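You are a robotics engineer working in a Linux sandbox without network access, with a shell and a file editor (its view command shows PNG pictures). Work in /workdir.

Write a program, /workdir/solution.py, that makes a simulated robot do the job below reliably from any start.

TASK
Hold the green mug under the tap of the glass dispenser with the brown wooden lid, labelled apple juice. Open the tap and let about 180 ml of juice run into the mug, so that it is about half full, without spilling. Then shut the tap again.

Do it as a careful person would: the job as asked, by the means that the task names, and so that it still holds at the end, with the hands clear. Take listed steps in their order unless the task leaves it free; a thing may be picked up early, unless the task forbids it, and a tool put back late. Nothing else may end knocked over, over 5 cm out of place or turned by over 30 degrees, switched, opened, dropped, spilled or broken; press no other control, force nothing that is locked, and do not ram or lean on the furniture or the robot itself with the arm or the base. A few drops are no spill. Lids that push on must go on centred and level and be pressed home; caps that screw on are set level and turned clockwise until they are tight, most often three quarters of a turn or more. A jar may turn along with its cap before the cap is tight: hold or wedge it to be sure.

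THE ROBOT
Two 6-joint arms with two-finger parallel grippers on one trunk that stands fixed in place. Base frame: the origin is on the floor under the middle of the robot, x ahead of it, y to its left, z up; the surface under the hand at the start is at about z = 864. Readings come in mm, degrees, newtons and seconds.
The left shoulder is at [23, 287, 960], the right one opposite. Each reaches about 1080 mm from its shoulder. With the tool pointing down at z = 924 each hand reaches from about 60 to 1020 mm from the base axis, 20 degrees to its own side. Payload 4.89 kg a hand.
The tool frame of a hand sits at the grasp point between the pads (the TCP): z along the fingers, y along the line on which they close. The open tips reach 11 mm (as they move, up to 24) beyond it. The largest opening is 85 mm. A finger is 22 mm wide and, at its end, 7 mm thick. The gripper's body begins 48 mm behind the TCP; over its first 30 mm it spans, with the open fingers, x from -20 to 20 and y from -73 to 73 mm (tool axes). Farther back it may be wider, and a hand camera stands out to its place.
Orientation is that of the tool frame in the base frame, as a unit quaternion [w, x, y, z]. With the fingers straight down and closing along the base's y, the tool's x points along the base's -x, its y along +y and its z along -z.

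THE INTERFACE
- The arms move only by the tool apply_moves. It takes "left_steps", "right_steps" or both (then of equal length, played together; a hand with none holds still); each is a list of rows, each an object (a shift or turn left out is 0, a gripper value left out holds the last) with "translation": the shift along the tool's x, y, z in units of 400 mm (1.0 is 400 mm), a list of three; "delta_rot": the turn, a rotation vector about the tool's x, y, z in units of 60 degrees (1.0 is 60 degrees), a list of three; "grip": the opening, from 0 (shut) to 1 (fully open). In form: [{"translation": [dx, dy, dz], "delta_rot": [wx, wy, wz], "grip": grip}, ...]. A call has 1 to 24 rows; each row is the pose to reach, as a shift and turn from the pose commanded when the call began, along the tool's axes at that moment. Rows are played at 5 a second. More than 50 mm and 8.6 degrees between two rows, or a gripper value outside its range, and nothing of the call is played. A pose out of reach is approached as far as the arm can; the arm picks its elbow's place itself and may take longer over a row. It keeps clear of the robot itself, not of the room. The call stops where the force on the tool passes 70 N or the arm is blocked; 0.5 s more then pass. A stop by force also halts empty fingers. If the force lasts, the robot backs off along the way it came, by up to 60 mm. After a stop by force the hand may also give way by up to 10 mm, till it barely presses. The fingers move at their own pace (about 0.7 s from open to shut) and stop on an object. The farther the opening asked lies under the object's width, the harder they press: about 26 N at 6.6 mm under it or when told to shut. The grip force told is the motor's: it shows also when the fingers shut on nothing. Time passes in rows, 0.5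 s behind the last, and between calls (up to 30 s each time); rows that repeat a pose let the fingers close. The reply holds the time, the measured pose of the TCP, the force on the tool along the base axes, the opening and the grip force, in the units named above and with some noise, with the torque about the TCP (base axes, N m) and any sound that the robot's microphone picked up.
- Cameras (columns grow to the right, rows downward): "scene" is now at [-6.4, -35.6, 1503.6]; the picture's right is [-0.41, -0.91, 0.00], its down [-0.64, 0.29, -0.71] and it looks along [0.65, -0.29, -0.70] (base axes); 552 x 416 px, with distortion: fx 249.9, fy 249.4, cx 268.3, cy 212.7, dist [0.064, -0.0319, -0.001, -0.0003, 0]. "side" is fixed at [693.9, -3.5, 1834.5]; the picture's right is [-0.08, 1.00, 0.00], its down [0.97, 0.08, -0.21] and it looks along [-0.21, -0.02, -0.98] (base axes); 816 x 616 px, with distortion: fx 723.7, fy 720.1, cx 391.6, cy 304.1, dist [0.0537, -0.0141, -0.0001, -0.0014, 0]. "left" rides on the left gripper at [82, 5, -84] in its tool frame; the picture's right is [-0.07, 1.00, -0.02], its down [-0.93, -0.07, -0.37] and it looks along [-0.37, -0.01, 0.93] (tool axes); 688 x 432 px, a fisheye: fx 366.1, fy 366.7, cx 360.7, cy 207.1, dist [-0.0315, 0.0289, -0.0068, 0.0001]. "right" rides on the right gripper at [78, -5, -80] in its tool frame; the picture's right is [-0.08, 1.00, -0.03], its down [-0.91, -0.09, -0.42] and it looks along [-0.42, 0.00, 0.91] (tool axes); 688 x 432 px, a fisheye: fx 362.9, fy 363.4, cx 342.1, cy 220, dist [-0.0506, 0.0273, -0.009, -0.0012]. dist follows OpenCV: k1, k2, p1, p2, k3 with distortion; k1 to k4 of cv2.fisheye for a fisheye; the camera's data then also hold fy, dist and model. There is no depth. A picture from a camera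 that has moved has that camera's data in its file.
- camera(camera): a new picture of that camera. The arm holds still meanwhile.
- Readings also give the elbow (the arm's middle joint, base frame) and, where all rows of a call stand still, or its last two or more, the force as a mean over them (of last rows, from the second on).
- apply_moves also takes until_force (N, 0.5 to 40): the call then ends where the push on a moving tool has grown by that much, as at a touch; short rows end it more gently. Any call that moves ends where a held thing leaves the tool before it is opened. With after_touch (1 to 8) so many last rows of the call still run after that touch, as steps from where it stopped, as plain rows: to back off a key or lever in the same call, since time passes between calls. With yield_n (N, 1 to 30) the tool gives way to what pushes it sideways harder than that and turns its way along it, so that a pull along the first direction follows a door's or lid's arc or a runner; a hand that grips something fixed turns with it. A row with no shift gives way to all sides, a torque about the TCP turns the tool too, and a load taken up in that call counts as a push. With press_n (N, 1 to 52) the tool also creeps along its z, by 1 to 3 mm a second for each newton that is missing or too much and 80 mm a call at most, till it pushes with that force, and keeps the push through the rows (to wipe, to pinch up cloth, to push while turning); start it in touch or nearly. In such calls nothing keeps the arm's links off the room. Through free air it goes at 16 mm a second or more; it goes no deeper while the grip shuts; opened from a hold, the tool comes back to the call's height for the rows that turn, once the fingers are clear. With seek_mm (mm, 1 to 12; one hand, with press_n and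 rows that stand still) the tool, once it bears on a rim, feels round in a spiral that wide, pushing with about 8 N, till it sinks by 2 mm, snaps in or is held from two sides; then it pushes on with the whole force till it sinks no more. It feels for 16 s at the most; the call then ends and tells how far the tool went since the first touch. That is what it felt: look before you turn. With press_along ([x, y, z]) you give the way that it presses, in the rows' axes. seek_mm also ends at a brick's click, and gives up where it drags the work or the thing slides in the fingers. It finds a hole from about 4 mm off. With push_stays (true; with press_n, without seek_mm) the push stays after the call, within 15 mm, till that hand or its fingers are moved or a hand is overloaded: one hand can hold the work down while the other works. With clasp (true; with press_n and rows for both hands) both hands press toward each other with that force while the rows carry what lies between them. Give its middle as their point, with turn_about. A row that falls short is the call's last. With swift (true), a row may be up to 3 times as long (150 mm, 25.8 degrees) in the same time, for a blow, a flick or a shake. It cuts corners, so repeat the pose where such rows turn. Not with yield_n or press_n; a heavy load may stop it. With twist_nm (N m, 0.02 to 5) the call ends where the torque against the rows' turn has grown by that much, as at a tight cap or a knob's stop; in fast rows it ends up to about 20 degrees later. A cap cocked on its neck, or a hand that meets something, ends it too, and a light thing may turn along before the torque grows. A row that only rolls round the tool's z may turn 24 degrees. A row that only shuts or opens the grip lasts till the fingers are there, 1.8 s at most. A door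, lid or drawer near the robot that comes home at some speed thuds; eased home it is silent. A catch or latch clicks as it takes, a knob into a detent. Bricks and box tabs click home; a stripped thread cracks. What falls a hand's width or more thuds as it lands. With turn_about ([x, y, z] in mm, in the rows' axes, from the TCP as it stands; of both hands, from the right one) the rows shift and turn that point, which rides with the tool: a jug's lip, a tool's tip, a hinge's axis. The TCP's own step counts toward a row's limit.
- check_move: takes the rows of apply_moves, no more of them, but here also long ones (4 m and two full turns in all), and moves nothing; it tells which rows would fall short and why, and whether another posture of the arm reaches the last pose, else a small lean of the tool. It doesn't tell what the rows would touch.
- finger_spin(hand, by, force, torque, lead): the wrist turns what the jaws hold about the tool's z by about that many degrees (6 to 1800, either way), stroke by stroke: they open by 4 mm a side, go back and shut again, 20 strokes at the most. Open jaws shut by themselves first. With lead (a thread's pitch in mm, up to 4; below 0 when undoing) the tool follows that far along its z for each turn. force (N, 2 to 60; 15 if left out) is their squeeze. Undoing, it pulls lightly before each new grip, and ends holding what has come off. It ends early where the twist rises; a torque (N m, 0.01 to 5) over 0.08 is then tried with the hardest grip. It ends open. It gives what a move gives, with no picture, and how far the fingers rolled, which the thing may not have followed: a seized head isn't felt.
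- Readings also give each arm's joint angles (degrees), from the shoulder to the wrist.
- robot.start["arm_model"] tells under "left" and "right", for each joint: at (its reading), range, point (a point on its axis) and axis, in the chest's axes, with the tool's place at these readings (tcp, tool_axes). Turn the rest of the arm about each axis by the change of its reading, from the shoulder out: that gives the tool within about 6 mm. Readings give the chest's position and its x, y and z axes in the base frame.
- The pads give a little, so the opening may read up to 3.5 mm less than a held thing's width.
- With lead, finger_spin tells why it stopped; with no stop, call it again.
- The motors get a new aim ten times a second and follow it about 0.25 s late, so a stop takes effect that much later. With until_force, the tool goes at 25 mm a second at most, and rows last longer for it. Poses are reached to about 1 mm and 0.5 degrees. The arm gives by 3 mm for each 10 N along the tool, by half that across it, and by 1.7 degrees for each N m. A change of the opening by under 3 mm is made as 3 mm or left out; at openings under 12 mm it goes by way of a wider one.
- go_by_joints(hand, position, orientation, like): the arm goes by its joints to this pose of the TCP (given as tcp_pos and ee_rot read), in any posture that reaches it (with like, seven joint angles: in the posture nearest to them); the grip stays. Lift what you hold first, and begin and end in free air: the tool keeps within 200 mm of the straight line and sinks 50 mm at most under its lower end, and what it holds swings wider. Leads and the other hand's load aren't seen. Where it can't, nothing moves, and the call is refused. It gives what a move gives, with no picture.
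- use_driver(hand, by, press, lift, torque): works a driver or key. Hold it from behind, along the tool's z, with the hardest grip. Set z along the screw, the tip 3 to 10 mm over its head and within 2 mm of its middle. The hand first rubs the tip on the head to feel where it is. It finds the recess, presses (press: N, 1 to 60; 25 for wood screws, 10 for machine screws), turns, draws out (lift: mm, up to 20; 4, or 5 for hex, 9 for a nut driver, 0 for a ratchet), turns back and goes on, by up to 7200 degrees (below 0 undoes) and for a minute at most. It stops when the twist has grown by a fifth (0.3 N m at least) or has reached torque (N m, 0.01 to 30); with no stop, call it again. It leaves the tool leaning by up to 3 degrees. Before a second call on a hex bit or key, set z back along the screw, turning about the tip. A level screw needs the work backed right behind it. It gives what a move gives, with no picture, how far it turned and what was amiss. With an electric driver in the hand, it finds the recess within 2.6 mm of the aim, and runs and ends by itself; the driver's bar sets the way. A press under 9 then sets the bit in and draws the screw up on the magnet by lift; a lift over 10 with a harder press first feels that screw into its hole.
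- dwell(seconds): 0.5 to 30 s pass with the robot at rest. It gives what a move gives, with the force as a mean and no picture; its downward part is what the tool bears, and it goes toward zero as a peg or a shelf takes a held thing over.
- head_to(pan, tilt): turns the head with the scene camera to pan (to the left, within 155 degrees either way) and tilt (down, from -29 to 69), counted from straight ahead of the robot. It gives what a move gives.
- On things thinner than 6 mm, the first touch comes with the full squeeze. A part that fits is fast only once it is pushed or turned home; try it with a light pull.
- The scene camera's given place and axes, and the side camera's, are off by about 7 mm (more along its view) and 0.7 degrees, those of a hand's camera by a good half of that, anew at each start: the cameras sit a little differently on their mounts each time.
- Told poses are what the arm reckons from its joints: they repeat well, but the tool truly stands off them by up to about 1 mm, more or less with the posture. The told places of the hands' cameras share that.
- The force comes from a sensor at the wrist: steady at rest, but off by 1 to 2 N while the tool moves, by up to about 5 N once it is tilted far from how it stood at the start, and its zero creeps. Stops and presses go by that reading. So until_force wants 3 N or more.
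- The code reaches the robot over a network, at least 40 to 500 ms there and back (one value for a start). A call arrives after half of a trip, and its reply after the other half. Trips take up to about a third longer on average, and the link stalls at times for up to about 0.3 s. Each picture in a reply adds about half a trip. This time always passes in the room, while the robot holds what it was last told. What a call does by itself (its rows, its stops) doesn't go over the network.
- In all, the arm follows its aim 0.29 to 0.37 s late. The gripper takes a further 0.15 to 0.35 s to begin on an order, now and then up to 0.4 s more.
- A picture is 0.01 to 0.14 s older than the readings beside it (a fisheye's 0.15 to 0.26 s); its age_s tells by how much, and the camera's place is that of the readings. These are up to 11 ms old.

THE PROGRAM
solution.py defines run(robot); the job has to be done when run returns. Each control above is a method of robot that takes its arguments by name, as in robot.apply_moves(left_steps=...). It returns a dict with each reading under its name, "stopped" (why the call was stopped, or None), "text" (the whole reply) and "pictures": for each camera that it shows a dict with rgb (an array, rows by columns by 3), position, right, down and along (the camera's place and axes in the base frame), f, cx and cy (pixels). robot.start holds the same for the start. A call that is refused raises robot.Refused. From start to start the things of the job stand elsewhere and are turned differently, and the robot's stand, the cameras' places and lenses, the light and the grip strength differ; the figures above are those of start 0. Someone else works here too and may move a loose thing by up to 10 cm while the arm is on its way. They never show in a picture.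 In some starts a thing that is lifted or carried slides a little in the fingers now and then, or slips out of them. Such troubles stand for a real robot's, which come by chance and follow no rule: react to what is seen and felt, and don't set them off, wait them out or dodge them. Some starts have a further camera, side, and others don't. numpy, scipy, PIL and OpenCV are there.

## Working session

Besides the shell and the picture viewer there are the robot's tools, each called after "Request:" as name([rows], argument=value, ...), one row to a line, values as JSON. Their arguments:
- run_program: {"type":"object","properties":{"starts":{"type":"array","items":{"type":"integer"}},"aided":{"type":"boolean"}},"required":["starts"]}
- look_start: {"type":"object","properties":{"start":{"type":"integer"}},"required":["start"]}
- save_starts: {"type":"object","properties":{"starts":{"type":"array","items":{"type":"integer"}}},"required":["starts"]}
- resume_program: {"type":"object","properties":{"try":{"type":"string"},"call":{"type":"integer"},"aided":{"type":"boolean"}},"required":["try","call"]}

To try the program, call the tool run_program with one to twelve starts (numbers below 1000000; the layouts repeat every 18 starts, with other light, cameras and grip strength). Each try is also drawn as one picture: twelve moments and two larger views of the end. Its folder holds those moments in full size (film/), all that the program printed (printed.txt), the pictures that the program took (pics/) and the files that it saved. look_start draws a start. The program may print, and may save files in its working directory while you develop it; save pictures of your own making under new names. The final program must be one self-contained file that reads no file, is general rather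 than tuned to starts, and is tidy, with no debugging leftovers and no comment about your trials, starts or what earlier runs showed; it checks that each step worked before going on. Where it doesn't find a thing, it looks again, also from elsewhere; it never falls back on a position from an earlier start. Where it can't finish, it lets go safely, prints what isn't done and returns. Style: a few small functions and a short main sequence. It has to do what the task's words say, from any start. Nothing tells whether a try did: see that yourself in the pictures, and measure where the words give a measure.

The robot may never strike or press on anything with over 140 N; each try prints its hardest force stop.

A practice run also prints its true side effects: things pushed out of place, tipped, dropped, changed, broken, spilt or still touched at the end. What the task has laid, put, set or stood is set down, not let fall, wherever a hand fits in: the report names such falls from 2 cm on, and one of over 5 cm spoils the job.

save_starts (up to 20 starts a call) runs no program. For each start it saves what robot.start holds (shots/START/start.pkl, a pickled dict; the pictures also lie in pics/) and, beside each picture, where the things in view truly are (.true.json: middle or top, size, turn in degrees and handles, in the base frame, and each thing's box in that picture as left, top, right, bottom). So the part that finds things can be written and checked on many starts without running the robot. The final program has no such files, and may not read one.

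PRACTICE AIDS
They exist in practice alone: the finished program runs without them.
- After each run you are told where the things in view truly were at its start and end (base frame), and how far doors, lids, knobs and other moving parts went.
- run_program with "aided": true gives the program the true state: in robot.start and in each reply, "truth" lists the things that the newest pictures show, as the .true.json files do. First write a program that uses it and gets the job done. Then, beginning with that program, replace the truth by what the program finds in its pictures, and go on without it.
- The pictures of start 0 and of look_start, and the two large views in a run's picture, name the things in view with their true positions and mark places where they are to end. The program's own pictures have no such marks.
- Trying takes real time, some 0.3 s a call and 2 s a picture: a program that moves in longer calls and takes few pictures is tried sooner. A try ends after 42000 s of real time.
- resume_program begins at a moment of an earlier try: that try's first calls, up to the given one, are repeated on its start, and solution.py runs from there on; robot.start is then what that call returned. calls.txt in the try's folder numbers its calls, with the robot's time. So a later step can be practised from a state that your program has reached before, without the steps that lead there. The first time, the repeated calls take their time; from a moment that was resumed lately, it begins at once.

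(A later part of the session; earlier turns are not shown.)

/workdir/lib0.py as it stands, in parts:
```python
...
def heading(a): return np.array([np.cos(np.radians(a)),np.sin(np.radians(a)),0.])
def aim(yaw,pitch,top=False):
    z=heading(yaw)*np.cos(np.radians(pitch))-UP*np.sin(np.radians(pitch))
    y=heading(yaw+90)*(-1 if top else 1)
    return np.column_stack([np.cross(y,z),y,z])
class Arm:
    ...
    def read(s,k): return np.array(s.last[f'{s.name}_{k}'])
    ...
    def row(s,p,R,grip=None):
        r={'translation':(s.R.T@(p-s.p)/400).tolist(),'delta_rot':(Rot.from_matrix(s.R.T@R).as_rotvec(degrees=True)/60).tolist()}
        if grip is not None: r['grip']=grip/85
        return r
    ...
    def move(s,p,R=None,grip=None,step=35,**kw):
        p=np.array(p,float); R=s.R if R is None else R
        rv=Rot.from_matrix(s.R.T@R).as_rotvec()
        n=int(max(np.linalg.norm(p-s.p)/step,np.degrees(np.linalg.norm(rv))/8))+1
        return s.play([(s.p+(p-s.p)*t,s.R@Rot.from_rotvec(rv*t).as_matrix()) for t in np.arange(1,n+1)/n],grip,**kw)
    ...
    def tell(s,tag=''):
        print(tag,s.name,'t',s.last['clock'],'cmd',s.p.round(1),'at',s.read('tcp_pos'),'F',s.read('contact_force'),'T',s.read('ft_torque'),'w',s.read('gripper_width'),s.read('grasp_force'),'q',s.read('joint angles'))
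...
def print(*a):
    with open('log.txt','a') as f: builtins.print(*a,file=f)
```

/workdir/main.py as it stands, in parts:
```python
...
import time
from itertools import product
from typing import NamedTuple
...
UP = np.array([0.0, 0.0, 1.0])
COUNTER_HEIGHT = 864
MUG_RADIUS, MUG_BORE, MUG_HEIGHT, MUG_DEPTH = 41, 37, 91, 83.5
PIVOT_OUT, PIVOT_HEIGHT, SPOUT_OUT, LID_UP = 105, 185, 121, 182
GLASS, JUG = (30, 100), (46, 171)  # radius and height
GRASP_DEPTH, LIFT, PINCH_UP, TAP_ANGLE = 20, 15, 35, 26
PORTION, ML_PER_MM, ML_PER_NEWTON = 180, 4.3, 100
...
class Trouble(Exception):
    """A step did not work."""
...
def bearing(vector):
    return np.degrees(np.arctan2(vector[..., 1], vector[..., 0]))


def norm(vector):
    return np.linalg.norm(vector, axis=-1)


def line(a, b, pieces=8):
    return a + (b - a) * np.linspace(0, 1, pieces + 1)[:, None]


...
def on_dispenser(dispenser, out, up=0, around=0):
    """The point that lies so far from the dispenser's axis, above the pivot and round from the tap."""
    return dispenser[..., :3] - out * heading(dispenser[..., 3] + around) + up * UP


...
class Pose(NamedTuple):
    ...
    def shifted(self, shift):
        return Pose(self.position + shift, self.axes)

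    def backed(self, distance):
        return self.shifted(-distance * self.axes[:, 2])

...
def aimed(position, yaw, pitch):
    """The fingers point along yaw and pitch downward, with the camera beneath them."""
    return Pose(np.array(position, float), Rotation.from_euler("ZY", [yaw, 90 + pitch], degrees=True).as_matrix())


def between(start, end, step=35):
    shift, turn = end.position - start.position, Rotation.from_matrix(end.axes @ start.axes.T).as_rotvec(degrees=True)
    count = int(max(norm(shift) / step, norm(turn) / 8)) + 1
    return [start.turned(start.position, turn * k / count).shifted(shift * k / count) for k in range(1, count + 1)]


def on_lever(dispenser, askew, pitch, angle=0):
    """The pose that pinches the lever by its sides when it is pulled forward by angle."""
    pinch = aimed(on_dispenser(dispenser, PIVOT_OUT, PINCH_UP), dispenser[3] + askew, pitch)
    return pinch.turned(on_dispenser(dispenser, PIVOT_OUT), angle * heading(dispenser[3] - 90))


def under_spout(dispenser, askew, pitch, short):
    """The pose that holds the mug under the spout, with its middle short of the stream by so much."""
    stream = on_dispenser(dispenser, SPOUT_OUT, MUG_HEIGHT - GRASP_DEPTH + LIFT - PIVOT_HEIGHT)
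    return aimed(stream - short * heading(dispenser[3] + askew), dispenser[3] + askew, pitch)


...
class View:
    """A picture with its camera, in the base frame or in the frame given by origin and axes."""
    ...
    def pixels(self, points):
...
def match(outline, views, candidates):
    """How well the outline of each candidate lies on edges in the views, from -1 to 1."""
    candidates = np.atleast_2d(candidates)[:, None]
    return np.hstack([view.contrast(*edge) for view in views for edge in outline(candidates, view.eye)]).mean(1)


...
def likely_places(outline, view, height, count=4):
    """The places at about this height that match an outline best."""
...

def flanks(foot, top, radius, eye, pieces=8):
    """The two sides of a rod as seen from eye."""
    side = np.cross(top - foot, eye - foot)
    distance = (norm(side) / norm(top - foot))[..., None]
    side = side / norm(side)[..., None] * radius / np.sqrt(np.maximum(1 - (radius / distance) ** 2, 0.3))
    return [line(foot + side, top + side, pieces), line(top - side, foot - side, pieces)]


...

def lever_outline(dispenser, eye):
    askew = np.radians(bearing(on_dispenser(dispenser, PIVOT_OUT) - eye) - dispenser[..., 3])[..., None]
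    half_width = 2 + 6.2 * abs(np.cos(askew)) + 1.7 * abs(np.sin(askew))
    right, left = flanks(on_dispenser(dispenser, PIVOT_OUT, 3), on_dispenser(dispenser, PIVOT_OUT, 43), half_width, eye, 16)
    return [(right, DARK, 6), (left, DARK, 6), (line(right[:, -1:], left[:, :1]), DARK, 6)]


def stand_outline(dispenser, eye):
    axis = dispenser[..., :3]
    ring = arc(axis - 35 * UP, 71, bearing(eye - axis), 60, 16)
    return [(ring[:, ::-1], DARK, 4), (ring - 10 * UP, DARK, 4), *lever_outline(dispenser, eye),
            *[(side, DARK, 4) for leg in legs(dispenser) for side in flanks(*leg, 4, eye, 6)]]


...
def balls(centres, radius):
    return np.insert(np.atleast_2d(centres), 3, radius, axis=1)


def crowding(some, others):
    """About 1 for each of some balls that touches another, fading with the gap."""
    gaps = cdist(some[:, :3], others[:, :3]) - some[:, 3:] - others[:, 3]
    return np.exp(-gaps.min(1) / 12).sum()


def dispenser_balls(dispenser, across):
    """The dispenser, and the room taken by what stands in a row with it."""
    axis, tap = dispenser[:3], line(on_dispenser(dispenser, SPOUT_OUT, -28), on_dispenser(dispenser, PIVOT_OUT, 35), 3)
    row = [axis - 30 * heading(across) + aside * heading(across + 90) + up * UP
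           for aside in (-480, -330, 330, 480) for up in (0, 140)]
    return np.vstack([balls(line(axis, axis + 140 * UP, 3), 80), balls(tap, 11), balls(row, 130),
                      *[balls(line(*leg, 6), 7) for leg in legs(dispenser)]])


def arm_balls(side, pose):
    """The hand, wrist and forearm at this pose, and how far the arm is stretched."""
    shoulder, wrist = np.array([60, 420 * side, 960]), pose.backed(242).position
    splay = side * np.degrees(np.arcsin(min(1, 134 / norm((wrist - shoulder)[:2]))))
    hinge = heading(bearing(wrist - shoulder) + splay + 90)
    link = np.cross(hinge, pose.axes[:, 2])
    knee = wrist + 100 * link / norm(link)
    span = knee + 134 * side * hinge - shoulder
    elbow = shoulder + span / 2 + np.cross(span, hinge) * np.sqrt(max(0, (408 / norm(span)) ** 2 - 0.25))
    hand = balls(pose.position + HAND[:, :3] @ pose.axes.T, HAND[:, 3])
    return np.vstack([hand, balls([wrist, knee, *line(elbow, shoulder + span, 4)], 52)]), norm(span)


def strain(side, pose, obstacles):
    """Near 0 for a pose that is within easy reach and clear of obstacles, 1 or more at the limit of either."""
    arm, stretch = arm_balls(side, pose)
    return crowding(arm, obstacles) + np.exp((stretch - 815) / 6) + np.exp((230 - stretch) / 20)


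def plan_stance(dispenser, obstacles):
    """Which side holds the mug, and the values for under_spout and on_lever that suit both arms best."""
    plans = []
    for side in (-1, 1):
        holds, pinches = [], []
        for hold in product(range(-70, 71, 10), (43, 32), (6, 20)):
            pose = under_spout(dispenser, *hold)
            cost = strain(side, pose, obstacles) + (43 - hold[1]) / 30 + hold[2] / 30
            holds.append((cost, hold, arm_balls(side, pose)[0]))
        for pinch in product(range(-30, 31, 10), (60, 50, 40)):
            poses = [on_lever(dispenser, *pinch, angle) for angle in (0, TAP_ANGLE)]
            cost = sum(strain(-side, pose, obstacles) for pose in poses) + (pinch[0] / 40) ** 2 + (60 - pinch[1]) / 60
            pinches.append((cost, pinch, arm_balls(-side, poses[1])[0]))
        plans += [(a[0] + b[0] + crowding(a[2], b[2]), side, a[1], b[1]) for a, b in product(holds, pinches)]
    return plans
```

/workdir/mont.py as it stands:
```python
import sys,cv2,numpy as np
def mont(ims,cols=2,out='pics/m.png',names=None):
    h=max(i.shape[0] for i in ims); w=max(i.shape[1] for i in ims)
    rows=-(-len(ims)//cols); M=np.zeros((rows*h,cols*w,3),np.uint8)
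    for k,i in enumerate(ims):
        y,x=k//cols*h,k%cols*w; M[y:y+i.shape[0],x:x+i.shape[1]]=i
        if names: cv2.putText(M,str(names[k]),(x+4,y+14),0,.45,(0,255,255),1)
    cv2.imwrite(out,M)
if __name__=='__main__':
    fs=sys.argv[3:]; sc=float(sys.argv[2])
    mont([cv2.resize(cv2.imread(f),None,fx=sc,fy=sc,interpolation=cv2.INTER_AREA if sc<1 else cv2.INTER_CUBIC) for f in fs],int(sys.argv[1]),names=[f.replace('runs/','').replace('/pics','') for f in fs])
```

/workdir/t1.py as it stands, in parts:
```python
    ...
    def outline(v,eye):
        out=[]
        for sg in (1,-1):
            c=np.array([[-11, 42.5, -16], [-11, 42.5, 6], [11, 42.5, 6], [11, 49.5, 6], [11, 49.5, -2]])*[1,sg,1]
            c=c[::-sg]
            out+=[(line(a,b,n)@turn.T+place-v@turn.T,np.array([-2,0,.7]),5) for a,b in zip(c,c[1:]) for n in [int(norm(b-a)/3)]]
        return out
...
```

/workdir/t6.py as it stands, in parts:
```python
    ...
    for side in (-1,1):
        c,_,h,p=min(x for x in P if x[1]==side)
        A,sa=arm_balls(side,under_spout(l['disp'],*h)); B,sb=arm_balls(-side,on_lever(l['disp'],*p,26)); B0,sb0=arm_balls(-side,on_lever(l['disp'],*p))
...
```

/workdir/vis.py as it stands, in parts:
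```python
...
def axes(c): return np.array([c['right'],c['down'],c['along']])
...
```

```bash
cd /workdir && cat > e6.py <<'EOF'
def run(robot):
    L,R=Arm(robot,'left'),Arm(robot,'right')
    for a,s in ((L,1),(R,-1)):
        a.move([min(a.p[0],380),a.p[1],1320]); a.move([380,320*s,1320],aim(-20*s,62))
    L.move([850,190,1150],aim(0,50)); L.tell(); r=robot.camera(camera='left')
    for t in r.get('truth',[]): print({k:v for k,v in t.items() if k!='box'})
    R.move([700,-150,1150],aim(30,35)); R.tell(); robot.camera(camera='right'); robot.camera(camera='side')
    for yaw,pitch in ((32,32),(32,25),(40,32),(32,43)):
      for d in (1060,1070,1080,1085,1090):
        p=np.array([60,-420,938])+d*heading(32.5)
        r=robot.check_move(right_steps=[R.row(p,aim(yaw,pitch))]); print(yaw,pitch,d,r['text'][:200])
    print(robot.start['arm_model']['right'])
EOF
cat lib0.py e6.py > solution.py
```

```text
(no output)
```

Request:
run_program(starts=[16], aided=true)

```text
start 16: the program ran to its end; ended at 19 s after 29 calls; force stops 0; side effects: none; picture: runs/009_start16/film.png
truly, at the start (base frame, mm): mug middle [908.0, -24.0, 899.0], turned -141.0 degrees; water jug middle [586.0, 363.0, 938.0], turned -99.0 degrees; juice glass middle [689.0, 146.0, 903.0], turned -168.0 degrees
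truly, at the end (base frame, mm): mug middle [908.0, -24.0, 899.0], turned -141.0 degrees; juice dispenser tap middle [1012.0, 189.0, 1061.0], turned to 0.0 degrees (shut 0.0, open 60.0); water filter tap middle [945.0, 324.0, 1061.0], turned to 0.0 degrees (shut 0.0, open 60.0); filter upper tank middle [959.0, 433.0, 1184.0], turned -7.0 degrees; juice dispenser lid middle [1117.0, 181.0, 1225.0], turned -95.0 degrees; juice dispenser middle [1090.0, 183.0, 1033.0], turned -95.0 degrees; water filter middle [955.0, 405.0, 993.0], turned -7.0 degrees; juice glass middle [775.0, 61.0, 903.0], turned -158.0 degrees; juice glass middle [689.0, 146.0, 903.0], turned -168.0 degrees; water jug middle [586.0, 363.0, 938.0], turned -99.0 degrees; mini cherry jam middle [1007.0, -117.0, 878.0], turned -34.0 degrees; mini cherry jam middle [1047.0, -86.0, 878.0], turned -34.0 degrees; mini apricot jam middle [1053.0, -174.0, 878.0], turned -50.0 degrees
truly, parts that move: juice dispenser tap turns from 0 (shut) to 60 (open) degrees: 0 at the start, 0 to 0 on the way, 0 at the end; water filter tap turns from 0 (shut) to 60 (open) degrees: 0 at the start, 0 to 0 on the way, 0 at the end
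```

```bash
cd /workdir && cat runs/009*/log.txt | cut -c1-900; ls runs/009*/pics
```

```text
 left t 10.6 cmd [ 850.  190. 1150.] at [ 850.   189.9 1149.7] F [-1.3 -0.7  0.4] T [ 0.02 -0.1   0.03] w 85.1 0.1 q [  8.4  27.8   0.   71.5 138.6  95.2   6.6]
{'name': 'mug', 'centre': [908.0, -24.0, 899.0], 'size': [108.0, 90.0, 92.0], 'yaw': -141.0, 'tilt': 0, 'foot_top_z': [853.0, 945.0], 'handles': [[850.0, -24.0, 906.0]]}
{'name': 'juice dispenser tap', 'centre': [1012.0, 189.0, 1061.0], 'handles': [[1012.0, 189.0, 1068.0]], 'moves': 'turns', 'axis': [-0.08, -1.0, 0.0], 'pivot': [1012.0, 189.0, 1038.0], 'now': 0.0, 'shut_open': [0.0, 60.0]}
{'name': 'water filter tap', 'centre': [945.0, 324.0, 1061.0], 'handles': [[945.0, 324.0, 1068.0]], 'moves': 'turns', 'axis': [0.99, -0.13, 0.0], 'pivot': [945.0, 324.0, 1038.0], 'now': 0.0, 'shut_open': [0.0, 60.0]}
{'name': 'filter upper tank', 'centre': [959.0, 433.0, 1184.0], 'size': [166.0, 166.0, 118.0], 'yaw': -7.0, 'tilt': 0, 'foot_top_z': [1125.0, 1243.0]}
{'name': 'juice dispenser lid', 'centre': [1117.0, 181.0, 1225.0], 'size': [132.0, 132.0, 36.0], 'yaw': -95.0, 'tilt': 0, 'foot_top_z': [1207.0, 1243.0], 'handles': [[1117.0, 181.0, 1239.0]]}
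{'name': 'juice dispenser', 'centre': [1090.0, 183.0, 1033.0], 'size': [165.0, 206.0, 361.0], 'yaw': -95.0, 'tilt': 0, 'foot_top_z': [852.0, 1213.0]}
{'name': 'water filter', 'centre': [955.0, 405.0, 993.0], 'size': [170.0, 214.0, 281.0], 'yaw': -7.0, 'tilt': 0, 'foot_top_z': [852.0, 1133.0]}
{'name': 'juice glass', 'centre': [775.0, 61.0, 903.0], 'size': [68.0, 65.0, 100.0], 'yaw': -158.0, 'tilt': 0, 'foot_top_z': [853.0, 953.0]}
{'name': 'juice glass', 'centre': [689.0, 146.0, 903.0], 'size': [68.0, 65.0, 100.0], 'yaw': -168.0, 'tilt': 0, 'foot_top_z': [853.0, 953.0]}
{'name': 'water jug', 'centre': [586.0, 363.0, 938.0], 'size': [151.0, 102.0, 171.0], 'yaw': -99.0, 'tilt': 0, 'foot_top_z': [853.0, 1024.0], 'handles': [[575.0, 296.0, 955.0]]}
{'name': 'mini cherry jam', 'centre': [1047.0, -86.0, 878.0], 'size': [39.0, 39.0, 39.0], 'yaw': -34.0, 'tilt': 0, 'foot_top_z': [859.0, 898.0]}
{'name': 'mini cherry jam', 'centre': [1007.0, -117.0, 878.0], 'size': [39.0, 39.0, 39.0], 'yaw': -34.0, 'tilt': 0, 'foot_top_z': [859.0, 898.0]}
 right t 14.3 cmd [ 700. -150. 1150.] at [ 700.  -149.2 1149.6] F [-0.6 -0.8  1.1] T [ 0.03  0.06 -0.02] w 85.1 0.0 q [  4.5   8.9   0.  106.9 168.1  69.3 -15.3]
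32 32 1060 every row is in reach
32 32 1070 every row is in reach
32 32 1080 every row is in reach
32 32 1085 every row is in reach
32 32 1090 right hand would fall short: row 1 (row 1: joint 3 at its end (1 is at the shoulder); short by 5.0 mm and 0.0 degrees; no clear posture reaches the last pose from here)
32 25 1060 every row is in reach
32 25 1070 every row is in reach
32 25 1080 every row is in reach
32 25 1085 every row is in reach
32 25 1090 every row is in reach
40 32 1060 every row is in reach
40 32 1070 every row is in reach
40 32 1080 every row is in reach
40 32 1085 every row is in reach
40 32 1090 right hand would fall short: row 1 (row 1: joint 3 at its end (1 is at the shoulder); short by 6.0 mm and 0.0 degrees; no clear posture reaches the last pose from here)
32 43 1060 every row is in reach
32 43 1070 every row is in reach
32 43 1080 right hand would fall short: row 1 (row 1: joint 3 at its end (1 is at the shoulder); short by 12.0 mm and 0.0 degrees; no clear posture reaches the last pose from here)
32 43 1085 right hand would fall short: row 1 (row 1: joint 3 at its end (1 is at the shoulder); short by 18.0 mm and 0.0 degrees; no clear posture reaches the last pose from here)
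32 43 1090 right hand would fall short: row 1 (row 1: joint 3 at its end (1 is at the shoulder); short by 23.0 mm and 0.0 degrees; no clear posture reaches the last pose from here)
{'at': [25.06, -9.88, 0.0, 82.03, 72.18, 89.98, 25.04], 'range': [[-170.0, 170.0], [-95.0, 112.0], [0.0, 0.0], [2.0, 164.0], [-66.0, 273.0], [-170.0, 170.0], [-175.0, 175.0]], 'point': [[60.0, -420.0, 0.0], [1.5, -295.0, 0.0], [1.5, -295.0, 0.0], [-9.0, -444.6, 418.7], [329.0, -286.5, 538.9], [275.2, -171.4, 538.9], [365.8, -129.0, 438.9]], 'axis': [[0.0, 0.0, 1.0], [-0.4236, 0.9058, 0.0], [0.0, 0.0, 0.0], [-0.4236, 0.9058, 0.0], [0.4236, -0.9058, 0.0], [-0.9058, -0.4236, -0.0005], [0.0003, 0.0006, -1.0]], 'slides': [False, False, False, False, False, False, False], 'tcp': [365.8, -128.9, 296.9], 'tool_axes': [[-1.0, -0.0005, -0.0003], [-0.0005, 1.0, 0.0006], [0.0003, 0.0006, -1.0]]}
000_left.json
000_left.png
000_right.json
000_right.png
000_scene.json
000_scene.png
000_side.json
000_side.png
007_left.json
007_left.png
010_right.json
010_right.png
011_side.json
011_side.png
```

```bash
cd /workdir && python3 - <<'EOF'
s=open('main.py').read()
s=s[:s.index('def plan_stance')]
s=s.replace("return np.exp(-gaps.min(1) / 12).sum()","return np.exp(-gaps.min(1) / 8).sum()")
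s=s.replace('''    row = [axis - 30 * heading(across) + aside * heading(across + 90) + up * UP
           for aside in (-480, -330, 330, 480) for up in (0, 140)]
''','''    row = [axis + back * heading(across) + left * heading(across + 90) + up * UP
           for back, left in ((-55, 320), (50, -350), (50, -520)) for up in (0, 130)]
''').replace("balls(row, 130)","balls(row, 115)")
s=s.replace("np.exp((stretch - 815) / 6)","np.exp((stretch - 812) / 4)")
s+='''def plan_stance(dispenser, obstacles):
    """The sides that hold the mug and work the tap, each with its values for under_spout and on_lever."""
    holds, pinches = {}, {}
    for side, askew, pitch, short in product((-1, 1), range(-70, 71, 10), (43, 33), (6, 18)):
        pose = under_spout(dispenser, askew, pitch, short)
        cost = strain(side, pose, obstacles) + (askew / 150) ** 2 - pitch / 15 + short / 30
        holds[side, askew, pitch, short] = cost, arm_balls(side, pose)[0]
    for side, askew, pitch in product((-1, 1), range(-30, 31, 10), (60, 50, 40)):
        poses = [on_lever(dispenser, askew, pitch, angle) for angle in (0, TAP_ANGLE)]
        cost = sum(strain(side, pose, obstacles) for pose in poses) + (askew / 40) ** 2 - pitch / 60
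        pinches[side, askew, pitch] = cost, arm_balls(side, poses[1])[0]

    def cost_together(hold, pinch):
        if hold[0] == pinch[0]:
            return 8
        crossed = hold[0] * (hold[1] - pinch[1]) > 0
        return np.inf if crossed else crowding(holds[hold][1], pinches[pinch][1])

    return sorted((holds[pair[0]][0] + pinches[pair[1]][0] + cost_together(*pair)+43/15-.2+1,*pair) for pair in product(holds, pinches))
'''
open('main.py','w').write(s)
s=open('t6.py').read()
s=s.replace("c,_,h,p=min(x for x in P if x[1]==side)","c,h,p=min(x for x in P if x[1][0]==side); s2=p[0]; h,p=h[1:],p[1:]").replace("(-side,","(s2,").replace("{h} {p}","{h} {s2} {p}")
open('t6.py','w').write(s)
EOF
python3 t6.py
```

```text
0 -36   1.46 (50, 43, 6) 1 (10, 60) str 524 687 gaps 20 24 13 G 0.01 60 |   2.24 (-20, 43, 6) -1 (20, 60) str 577 664 gaps 14 21 7 G 0.01 60
1 -1   0.96 (40, 43, 6) 1 (0, 60) str 411 610 gaps 24 27 11 G 0.00 -23 |   1.72 (-60, 43, 6) -1 (0, 60) str 485 566 gaps 7 27 11 G 0.17 7
2 2   0.96 (40, 43, 6) 1 (0, 60) str 360 582 gaps 24 27 11 G 0.00 -56 |   1.11 (-40, 43, 6) -1 (0, 60) str 423 518 gaps 19 27 11 G 0.13 99
3 -44   1.38 (60, 43, 18) 1 (0, 60) str 767 721 gaps 17 27 17 G 0.26 40 |   8.50 (0, 43, 6) 1 (0, 60) str 619 721 gaps 20 27 -57 G 0.26 40
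4 -37   4.23 (60, 43, 18) 1 (10, 50) str 539 812 gaps 17 10 15 G 0.00 158 |  11.33 (40, 43, 6) 1 (20, 40) str 789 794 gaps 19 -1 -46 G 0.01 -22
5 -39   1.34 (50, 43, 6) 1 (10, 60) str 447 476 gaps 20 24 13 G 0.07 -7 |   3.01 (-20, 43, 6) -1 (20, 60) str 340 600 gaps 4 21 7 G 0.08 -7
6 41   1.22 (30, 43, 6) 1 (-10, 60) str 712 799 gaps 26 24 9 G 0.01 62 |   1.23 (-30, 43, 6) -1 (10, 60) str 684 791 gaps 25 24 9 G 0.01 62
7 -49   3.84 (70, 43, 18) 1 (20, 50) str 478 448 gaps 7 21 19 G 0.18 -127 |   7.59 (0, 43, 6) -1 (30, 60) str 349 645 gaps -2 15 -2 G 0.00 33
8 -13   0.96 (40, 43, 6) 1 (0, 60) str 408 524 gaps 24 27 11 G 0.00 112 |   1.02 (-40, 43, 6) -1 (0, 60) str 377 582 gaps 23 27 11 G 0.00 112
9 -41   1.62 (50, 43, 6) 1 (10, 60) str 512 593 gaps 20 24 13 G 0.00 -16 |   3.53 (-10, 43, 18) -1 (30, 60) str 460 640 gaps 13 15 12 G 0.00 -16
10 59   2.42 (10, 33, 6) 1 (-20, 60) str 590 628 gaps 28 21 6 G 0.00 28 |   0.96 (-40, 43, 6) -1 (0, 60) str 501 705 gaps 24 27 11 G 0.01 28
11 21   2.69 (50, 33, 6) 1 (-10, 40) str 630 810 gaps 21 24 12 G 0.55 51 |   0.96 (-40, 43, 6) -1 (0, 60) str 784 773 gaps 24 27 11 G 0.02 -79
12 -26   1.51 (50, 43, 6) 1 (10, 60) str 294 674 gaps 20 24 13 G 0.00 110 |   2.42 (-20, 43, 18) -1 (20, 60) str 525 463 gaps 9 21 13 G 0.30 70
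13 -4   0.96 (40, 43, 6) 1 (0, 60) str 443 542 gaps 24 27 11 G 0.00 95 |   1.36 (-60, 43, 18) -1 (0, 60) str 392 596 gaps 17 27 17 G 0.00 95
14 47   1.20 (30, 43, 6) 1 (-10, 60) str 445 665 gaps 26 24 9 G 0.00 93 |   0.96 (-40, 43, 6) -1 (0, 60) str 518 537 gaps 24 27 11 G 0.00 93
15 58   2.26 (20, 43, 18) 1 (-20, 60) str 570 520 gaps 9 21 13 G 0.00 -29 |   1.10 (-40, 43, 6) -1 (0, 60) str 378 675 gaps 24 27 11 G 0.08 136
16 -47 276.86 (50, 33, 18) 1 (30, 40) str 830 784 gaps -24 -11 -39 G 0.05 14 |  40.65 (50, 43, 6) 1 (30, 40) str 788 784 gaps 10 -11 -49 G 0.22 9
17 -18   1.09 (40, 43, 6) 1 (0, 60) str 421 541 gaps 22 27 11 G 0.00 -98 |   4.75 (-10, 43, 6) -1 (30, 60) str 408 547 gaps 1 15 6 G 0.00 82
```

```bash
cd /workdir && python3 - <<'EOF'
s=open('main.py').read()
s=s[:s.index('    return sorted((holds[pair')]
s=s.replace("np.vstack([hand, balls([wrist, knee, *line(elbow, shoulder + span, 4)], 52)])","np.vstack([hand, balls([wrist, knee], 52), balls(line(elbow, shoulder + span, 4), 44)])")
s=s.replace("crowding(holds[hold][1], pinches[pinch][1])","3 * crowding(holds[hold][1], pinches[pinch][1])")
s=s.replace('''def flanks(''','''def search(outline, view, height, spread):
    """The best few places for an outline at about this height, as (place, match), the best first."""
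    return sorted((fit(outline, [view], place, spread) for place in likely_places(outline, view, height)),
                  key=lambda found: -found[1])


def flanks(''')
s=s.replace('''def lever_outline(dispenser, eye):
    askew = np.radians(bearing(on_dispenser(dispenser, PIVOT_OUT) - eye) - dispenser[..., 3])[..., None]
    half_width = 2 + 6.2 * abs(np.cos(askew)) + 1.7 * abs(np.sin(askew))
    right, left = flanks(on_dispenser(dispenser, PIVOT_OUT, 3), on_dispenser(dispenser, PIVOT_OUT, 43), half_width, eye, 16)
''','''def lever_outline(dispenser, angle, eye):
    foot, top = on_dispenser(dispenser, PIVOT_OUT, 3), on_dispenser(dispenser, PIVOT_OUT + 43 * np.radians(angle), 43)
    askew = np.radians(bearing(foot - eye) - dispenser[..., 3])[..., None]
    right, left = flanks(foot, top, 2 + 6.2 * abs(np.cos(askew)) + 1.7 * abs(np.sin(askew)), eye, 16)
''').replace("*lever_outline(dispenser, eye)","*lever_outline(dispenser, 0, eye)")
s=s.replace("from itertools","from functools import partial\nfrom itertools")
s+='''    return min(product(holds, pinches), key=lambda pair: holds[pair[0]][0] + pinches[pair[1]][0] + cost_together(*pair))


def plan_overview(side, mug, obstacles):
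    """A pose from which the hand's camera looks down on the mug."""
    ahead = bearing(mug - [0, 420 * side, 0])
    poses = {(askew, pitch): aimed(mug + 50 * UP, ahead + askew, pitch).backed(120)
             for askew, pitch in product(range(-60, 61, 15), (65, 55, 45))}
    return poses[min(poses, key=lambda key: strain(side, poses[key], obstacles) + (key[0] / 200) ** 2 - key[1] / 200)]


def plan_grasp(side, mug, handle, pitch, last_yaw, obstacles):
    """A grasp across the mug's body, with the handle toward the hand or away from it."""
    grasps = []
    for askew, flip in product(range(-45, 46, 5), (0, 180)):
        turn = (handle + askew + flip - last_yaw + 180) % 360 - 180
        pose = aimed(mug - GRASP_DEPTH * UP, last_yaw + turn, pitch)
        cost = strain(side, pose, obstacles) + strain(side, pose.backed(80), obstacles)
        grasps.append((3 * cost + (askew / 60) ** 4 + (turn / 100) ** 2, pose))
    return min(grasps, key=lambda grasp: grasp[0])[1]


def plan_carry(side, start, end, obstacles):
    """The poses of a level way for the held mug, bent once if that keeps it clearer."""
    def cost(way):
        return sum(strain(side, pose, obstacles) + crowding(balls(pose.position - 35 * UP, 70), obstacles) + 0.1
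                   for pose in way)

    straight = between(start, end, 15)
    bends = [straight[len(straight) // 2].shifted(aside * heading(yaw))
             for aside, yaw in product((30, 60, 100), range(0, 360, 30))]
    return min([straight] + [between(start, bend, 15) + between(bend, end, 15) for bend in bends], key=cost)


# ---------------------------------------------------------------- moving

class Hand:
    def __init__(self, robot, side):
        self.robot, self.side, self.name = robot, side, "left" if side > 0 else "right"
        self.reply, self.finger_views = robot.start, []
        self.pose = self.measured_pose()

    def read(self, reading):
        return np.array(self.reply[f"{self.name}_{reading}"])

    def measured_pose(self):
        return Pose(self.read("tcp_pos"), Rotation.from_quat(np.roll(self.read("ee_rot"), -1)).as_matrix())

    def row(self, pose, opening):
        turn = Rotation.from_matrix(self.pose.axes.T @ pose.axes).as_rotvec(degrees=True)
        row = {"translation": ((pose.position - self.pose.position) @ self.pose.axes / 400).tolist(),
               "delta_rot": (turn / 60).tolist()}
        return row if opening is None else {**row, "grip": opening / 85}

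    def follow(self, poses, opening=None, **options):
        """Go through the poses, and tell whether the last was reached."""
        for first in range(0, len(poses), 24):
            part = poses[first:first + 24]
            steps = {f"{self.name}_steps": [self.row(pose, opening) for pose in part]}
            self.reply, self.pose = self.robot.apply_moves(**steps, **options), part[-1]
            if self.reply["stopped"] or norm(self.read("tcp_pos") - self.pose.position) > 10:
                self.pose = self.measured_pose()
                return False
        return True

    def move(self, pose, opening=None, step=35):
        if not self.follow(between(self.pose, pose, step), opening):
            raise Trouble(f"the {self.name} arm did not get through ({self.reply['stopped']})")

    def feel_to(self, pose, step=10):
        """Go slowly, and tell whether the pose was reached without a touch."""
        return self.follow(between(self.pose, pose, step), until_force=5)

    def grip(self, opening):
        self.follow([self.pose] * 2, opening)
        return self.read("gripper_width")

    def park(self):
        self.move(aimed([380, 320 * self.side, 1320], -20 * self.side, 62))

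    def load(self, seconds=1):
        self.reply = self.robot.dwell(seconds=seconds)
        return -self.read("mean force")[2]

    def look(self):
        """A view from the open hand, with the camera's place corrected by how the fingers appear in it."""
        self.reply = self.robot.dwell(seconds=0.5)
        self.pose = self.measured_pose()
        view = View(self.robot.camera(camera=self.name)["pictures"][self.name])
        self.finger_views.append(View(view.picture, *self.pose))
        view.eye += self.pose.axes @ fit(finger_outline, self.finger_views[-3:], [0, 0, 0], 14)[0]
        return view


# ---------------------------------------------------------------- the job

class Job:
    def __init__(self, robot):
        self.robot, self.hands = robot, {side: Hand(robot, side) for side in (1, -1)}
        self.tare, self.flow = None, 8.0

    def survey(self):
        """Find the mug, the dispenser and the glassware with the head's camera."""
        for hand in self.hands.values():
            x, y, _ = hand.pose.position
            hand.move(Pose(np.array([min(x, 380), y, 1320]), hand.pose.axes))
            hand.park()
        for pan, tilt in ((0, 40), (25, 32), (-25, 32), (0, 55)):
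            self.robot.head_to(pan=pan, tilt=tilt)
            view = View(self.robot.camera(camera="scene")["pictures"]["scene"])
            self.across = fit(partial(edge_outline, COUNTER_HEIGHT), [view], [0, 400], [70, 350])[0][0]
            self.mug, mug_match = search(mug_outline, view, COUNTER_HEIGHT + MUG_HEIGHT, [30, 30, 20])[0]
            lids = likely_places(lid_outline, view, COUNTER_HEIGHT + PIVOT_HEIGHT + LID_UP)
            self.dispenser, dispenser_match = max(
                (fit(dispenser_outline, [view], [*(lid - LID_UP * UP), self.across], [50, 30, 15, 80]) for lid in lids),
                key=lambda found: found[1])
            self.glassware = [balls(line(foot + radius * UP, foot + (height - radius) * UP, 2), 1.3 * radius)
                              for radius, height in (GLASS, JUG)
                              for foot, quality in search(partial(glass_outline, radius, height), view, COUNTER_HEIGHT, 10)
                              if quality > 0.6 and norm((foot - self.mug)[:2]) > MUG_RADIUS + radius]
            if mug_match > 0.5 and dispenser_match > 0.45:
                return
        raise Trouble("the mug and the juice dispenser were not both found")

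    def obstacles(self):
        return np.vstack([dispenser_balls(self.dispenser, self.across), *self.glassware])

    def take_stance(self):
        (holder, *self.hold), (opener, *self.pinch) = plan_stance(self.dispenser, self.obstacles())
        self.holder, self.opener = self.hands[holder], self.hands[opener]

    def at_lever(self, angle=0):
        return on_lever(self.dispenser, *self.pinch, angle)

    def inspect_dispenser(self):
        """Measure the dispenser from two places close by."""
        self.take_stance()
        views = []
        for distance, spread in ((130, [45, 45, 30, 12]), (0, [12, 12, 10, 5])):
            self.opener.move(self.at_lever().backed(80).shifted(-distance * heading(self.dispenser[3] + self.pinch[0])))
            views.append(self.opener.look())
            self.dispenser, quality = fit(stand_outline, views, self.dispenser, spread)
            if quality < 0.35:
                raise Trouble("the dispenser was not seen where it was expected")
        self.opener.park()
        self.take_stance()

    def approach_mug(self):
        """Bring the open hand before the mug, wherever that stands now, and give the pose that grasps it."""
        hand, obstacles = self.holder, self.obstacles()
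        for _ in range(4):
            hand.move(plan_overview(hand.side, self.mug, obstacles))
            above = hand.look()
            mug, quality = search(mug_outline, above, self.dispenser[2] - PIVOT_HEIGHT + MUG_HEIGHT, [15, 15, 2])[0]
            if quality < 0.45:
                break
            handle = fit(partial(handle_outline, mug), [above], [0], 180)[0][0]
            grasp = plan_grasp(hand.side, mug, handle, self.hold[1], self.dispenser[3] + self.hold[0], obstacles)
            hand.move(grasp.backed(80).shifted(60 * UP))
            hand.move(grasp.backed(80), step=20)
            close = hand.look()
            self.mug, _ = fit(mug_outline, [above, close], mug, 5)
            if match(mug_outline, [close], self.mug) > 0.3:
                return grasp.shifted(self.mug - mug)
        raise Trouble("the mug was not seen where it was expected")

    def holds_mug(self):
        return self.tare is not None and self.holder.load() - self.tare > 2.5

    def fetch_mug(self):
        """Take the mug and carry it under the spout; tell whether it is still held there."""
        hand, grasp = self.holder, self.approach_mug()
        if hand.feel_to(grasp):
            self.tare = hand.load()
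            if hand.grip(74) > 77:
                hand.move(grasp.shifted(LIFT * UP), step=6)
                way = plan_carry(hand.side, hand.pose, under_spout(self.dispenser, *self.hold), self.obstacles())
                if self.holds_mug() and hand.follow(way, until_force=6) and self.holds_mug():
                    self.mug = hand.pose.position + GRASP_DEPTH * UP
                    return True
        self.let_go()
        return False

    def let_go(self):
        """Stand the mug on the counter where it is, and draw the hand back."""
        hand = self.holder
        if self.holds_mug():
            hand.feel_to(hand.pose.shifted(-(LIFT + 8) * UP), step=1.5)
        self.mug, self.tare = hand.pose.position + GRASP_DEPTH * UP, None
        hand.grip(85)
        hand.move(hand.pose.backed(80), step=12)
        hand.move(hand.pose.backed(40).shifted(40 * UP))
        hand.park()

    def measure_juice(self):
        """Look at the tap and into the mug under it, and give the amount in the mug."""
        self.opener.move(self.at_lever().backed(80), opening=85)
        view = self.opener.look()
        self.dispenser, quality = fit(stand_outline, [view], self.dispenser, [20, 20, 0.5, 5])
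        self.mug, rim_quality = fit(rim_outline, [view], self.mug, [20, 20, 8])
        if min(quality, rim_quality) < 0.35 or norm((self.mug - on_dispenser(self.dispenser, SPOUT_OUT))[:2]) > 25:
            raise Trouble("the mug was not seen under the spout")
        self.ajar = fit(partial(lever_outline, self.dispenser), [view], [0], 15)[0][0]
        (depth,), quality = fit(partial(juice_outline, self.mug), [view], [45], 30)
        return (MUG_DEPTH - depth) * ML_PER_MM if quality > 0.5 else 0

    def swing_lever(self, start, end, step=7, **options):
        angles = np.linspace(start, end, int(abs(end - start) / step) + 2)[1:]
        return self.opener.follow([self.at_lever(angle) for angle in angles], **options)

    def wait_for(self, amount):
        """With the tap open, wait until the mug's weight tells that the amount has run in."""
        opened, times, amounts = self.opener.reply["clock"] - 1.3, [], []
        while True:
            amounts.append(self.holder.load(0.5) * ML_PER_NEWTON)
            times.append(self.holder.reply["clock"] - opened)
            if len(times) > 3:
                self.flow = np.polyfit(times, amounts, 1)[0]
            if self.flow < 2 or np.ptp(amounts[-2:]) > 60:
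                return
            if amount / self.flow - times[-1] < 2:
                time.sleep(max(0, amount / self.flow - times[-1]))
                return

    def pour(self, amount):
        """Pinch the lever, let the amount run, and press the lever home."""
        hand = self.opener
        hand.move(self.at_lever().backed(40), opening=42)
        try:
            if not hand.feel_to(self.at_lever()) or not 13 < hand.grip(10) < 23:
                raise Trouble("the lever was not where it was seen")
            try:
                self.swing_lever(0, TAP_ANGLE)
                self.wait_for(amount)
            finally:
                self.swing_lever(TAP_ANGLE, 0)
                self.swing_lever(0, -10, step=1.2, until_force=5)
        finally:
            hand.grip(42)
            hand.move(self.at_lever().backed(80), step=20)


def run(robot):
    job = Job(robot)
    try:
        job.survey()
        job.inspect_dispenser()
        any(job.fetch_mug() for _ in range(4))
        job.measure_juice()
        job.pour(PORTION)
        print("juice", job.measure_juice(), "ajar", job.ajar)
        job.opener.park()
        job.let_go()
    except (Trouble, robot.Refused) as trouble:
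        print(f"Not done: {trouble}")
'''
open('main.py','w').write(s)
EOF
cat > dev.py <<'EOF'


# ======== development harness
import builtins, pickle
np.set_printoptions(suppress=True, linewidth=200, precision=1)
def log(*a):
    with open('log.txt', 'a') as f: builtins.print(*a, file=f)
_fit, _run, _fits = fit, run, []
def fit(outline, views, guess, spread):
    x, m = _fit(outline, views, guess, spread)
    name = getattr(outline, 'func', outline).__name__[:-8]
    if name not in ('glass', 'edge') and (m > .4 or name not in ('mug', 'dispenser') or len(views) > 1):
        log(f'  fit{len(_fits)}', name, x, f'{m:.2f}', [round(float(match(outline, [v], x)[0]), 2) for v in views] if len(views) > 1 else '')
        v = views[-1]
        _fits.append((name, v.picture['_n'], [v.pixels(e[0]).reshape(-1, 2) for e in outline(np.array(x)[None, None], v.eye)], x, m, v.eye.copy()))
    return x, m
class Spy:
    def __init__(s, r): s.r, s.start, s.Refused, s.n = r, r.start, r.Refused, 0
    def __getattr__(s, k):
        def call(**kw):
            s.n += 1
            r = getattr(s.r, k)(**kw)
            if k == 'apply_moves':
                h = 'left' if 'left_steps' in kw else 'right'
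                log(s.n, r['clock'], h[0].upper(), len(kw[h + '_steps']), kw.get('until_force', ''), r[h + '_tcp_pos'], 'F', r[h + '_contact_force'], 'w', r[h + '_gripper_width'], r[h + '_grasp_force'], r['stopped'] or '', r.get('sound', ''))
            elif k == 'dwell':
                log(s.n, r['clock'], 'dwell', r['left_mean force'], r['right_mean force'])
            elif k == 'camera':
                for p in r['pictures'].values(): p['_n'] = s.n
                log(s.n, 'camera', kw['camera'])
            T = {t['name']: t for t in r.get('truth', [])}
            if k == 'camera' and 'mug' in T:
                m = T['mug']; log('   TRUE mug', np.array(m['centre']) - Rotation.from_euler('z', m['yaw'], degrees=True).apply([13, -4, 0]) + [0, 0, 45], (m['yaw'] - 35 + 180) % 360 - 180, m['tilt'])
            if 'juice dispenser tap' in T and (k == 'camera' or T['juice dispenser tap']['now'] != getattr(s, 'now', 0)):
                t = T['juice dispenser tap']; y = (bearing(np.array(t['axis'])) + 270) % 360 - 180; s.__dict__['now'] = t['now']
                log('   TRUE tap', np.array([*(t['pivot'] + 105 * heading(y)), y]), t['now'])
            return r
        return 0 if k == 'now' else call
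_ps = plan_stance
def plan_stance(*a):
    r = _ps(*a); log('  stance', r); return r
_pg = plan_grasp
def plan_grasp(*a):
    r = _pg(*a); log('  grasp yaw', round(bearing(r.axes[:, 2]))); return r
def run(robot):
    try: _run(Spy(robot))
    finally: pickle.dump(_fits, open('fits.pkl', 'wb'))
EOF
cat > show.py <<'EOF'
import sys,glob,pickle,cv2,numpy as np
from mont import mont
def overlay(d,n,fits,sc=1,gam=.7):
    im=cv2.imread(glob.glob(f'{d}/pics/{n:03d}_*.png')[0]); im=cv2.resize((255*(im/255.)**gam).astype(np.uint8),None,fx=sc,fy=sc,interpolation=cv2.INTER_CUBIC if sc>1 else cv2.INTER_AREA)
    for f in fits:
        if f[1]==n:
            for p in f[2]: cv2.polylines(im,[np.round(((p+.5)*sc-.5)*16).astype(np.int32)],False,(255,0,255) if f[0] in('juice','handle','lever') else (0,255,255),1,cv2.LINE_AA,4)
    return im
if __name__=='__main__':
    cols,sc,kind=int(sys.argv[1]),float(sys.argv[2]),sys.argv[3]; ims=[];names=[]
    for d in sys.argv[4:]:
        F=pickle.load(open(d+'/fits.pkl','rb')); k,_,i=kind.partition(':')
        ns=sorted({f[1] for f in F if k in('all',f[0])})
        for n in (ns if not i else ns[int(i):][:1]): ims.append(overlay(d,n,F,sc)); names.append(f'{d[5:]} {n}')
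    mont(ims,cols,names=names)
EOF
cat main.py dev.py > solution.py; python3 -c "import solution"
```

```text
(no output)
```

Request:
run_program(starts=[0], aided=true)

```text
start 0: the program ran to its end; ended at 160 s after 88 calls; force stops 0; side effects: none; picture: runs/010_start0/film.png
truly, at the start (base frame, mm): mug middle [612.0, -56.0, 910.0], turned -85.0 degrees; water filter tap middle [706.0, 268.0, 1072.0], turned to 0.0 degrees (shut 0.0, open 60.0); juice glass middle [544.0, 180.0, 914.0], turned -150.0 degrees; juice glass middle [545.0, 73.0, 914.0], turned -129.0 degrees; filter upper tank middle [799.0, 209.0, 1195.0], turned -123.0 degrees; water jug middle [566.0, 357.0, 950.0], turned -138.0 degrees; mini cherry jam middle [622.0, -346.0, 889.0], turned -68.0 degrees; mini apricot jam middle [628.0, -418.0, 889.0], turned -85.0 degrees; juice dispenser tap middle [756.0, -58.0, 1072.0], turned to 0.0 degrees (shut 0.0, open 60.0); mini cherry jam middle [673.0, -342.0, 889.0], turned -68.0 degrees; juice dispenser lid middle [842.0, -118.0, 1236.0], turned -125.0 degrees; water filter middle [775.0, 224.0, 1004.0], turned -123.0 degrees; mini apricot jam middle [678.0, -414.0, 889.0], turned -102.0 degrees; mini honey middle [632.0, -486.0, 889.0], turned -60.0 degrees; granola dispenser crank middle [843.0, -450.0, 1058.0], turned to 0.0 degrees (shut 0.0, open 360.0); juice dispenser middle [820.0, -103.0, 1044.0], turned -125.0 degrees
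truly, at the end (base frame, mm): mug middle [753.0, -5.0, 910.0], turned -92.0 degrees; juice dispenser tap middle [763.0, -41.0, 1072.0], turned to 0.0 degrees (shut 0.0, open 60.0); juice dispenser lid middle [843.0, -110.0, 1236.0], turned -130.0 degrees; juice dispenser middle [823.0, -92.0, 1044.0], turned -130.0 degrees; filter upper tank middle [799.0, 209.0, 1195.0], turned -123.0 degrees; water filter middle [775.0, 224.0, 1004.0], turned -123.0 degrees; water filter tap middle [706.0, 268.0, 1072.0], turned to 0.0 degrees (shut 0.0, open 60.0); juice glass middle [545.0, 73.0, 914.0], turned -129.0 degrees; maple syrup pump middle [935.0, -262.0, 1041.0], slid to -0.0 (shut 0.0, open 13.0); juice glass middle [544.0, 180.0, 914.0], turned -150.0 degrees; maple syrup crock middle [949.0, -272.0, 935.0], turned -126.0 degrees; mini cherry jam middle [673.0, -342.0, 889.0], turned -68.0 degrees; mini cherry jam middle [622.0, -346.0, 889.0], turned -68.0 degrees; granola dispenser crank middle [843.0, -450.0, 1058.0], turned to 0.0 degrees (shut 0.0, open 360.0)
truly, parts that move: water filter tap turns from 0 (shut) to 60 (open) degrees: 0 at the start, 0 to 0 on the way, 0 at the end; juice dispenser tap turns from 0 (shut) to 60 (open) degrees: 0 at the start, 0 to 0 on the way, 0 at the end; granola dispenser crank turns from 0 (shut) to 360 (open) degrees: 0 at the start, 0 to 0 on the way, 0 at the end; maple syrup pump slides from 0 (shut) to 13 (open) mm: -0 at the start, -0 to -0 on the way, -0 at the end; buffet top drawer slides from 0 (shut) to 380 (open) mm: 0 at the start, 0 to 0 on the way, 0 at the end
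Not done: the mug was not seen under the spout
```

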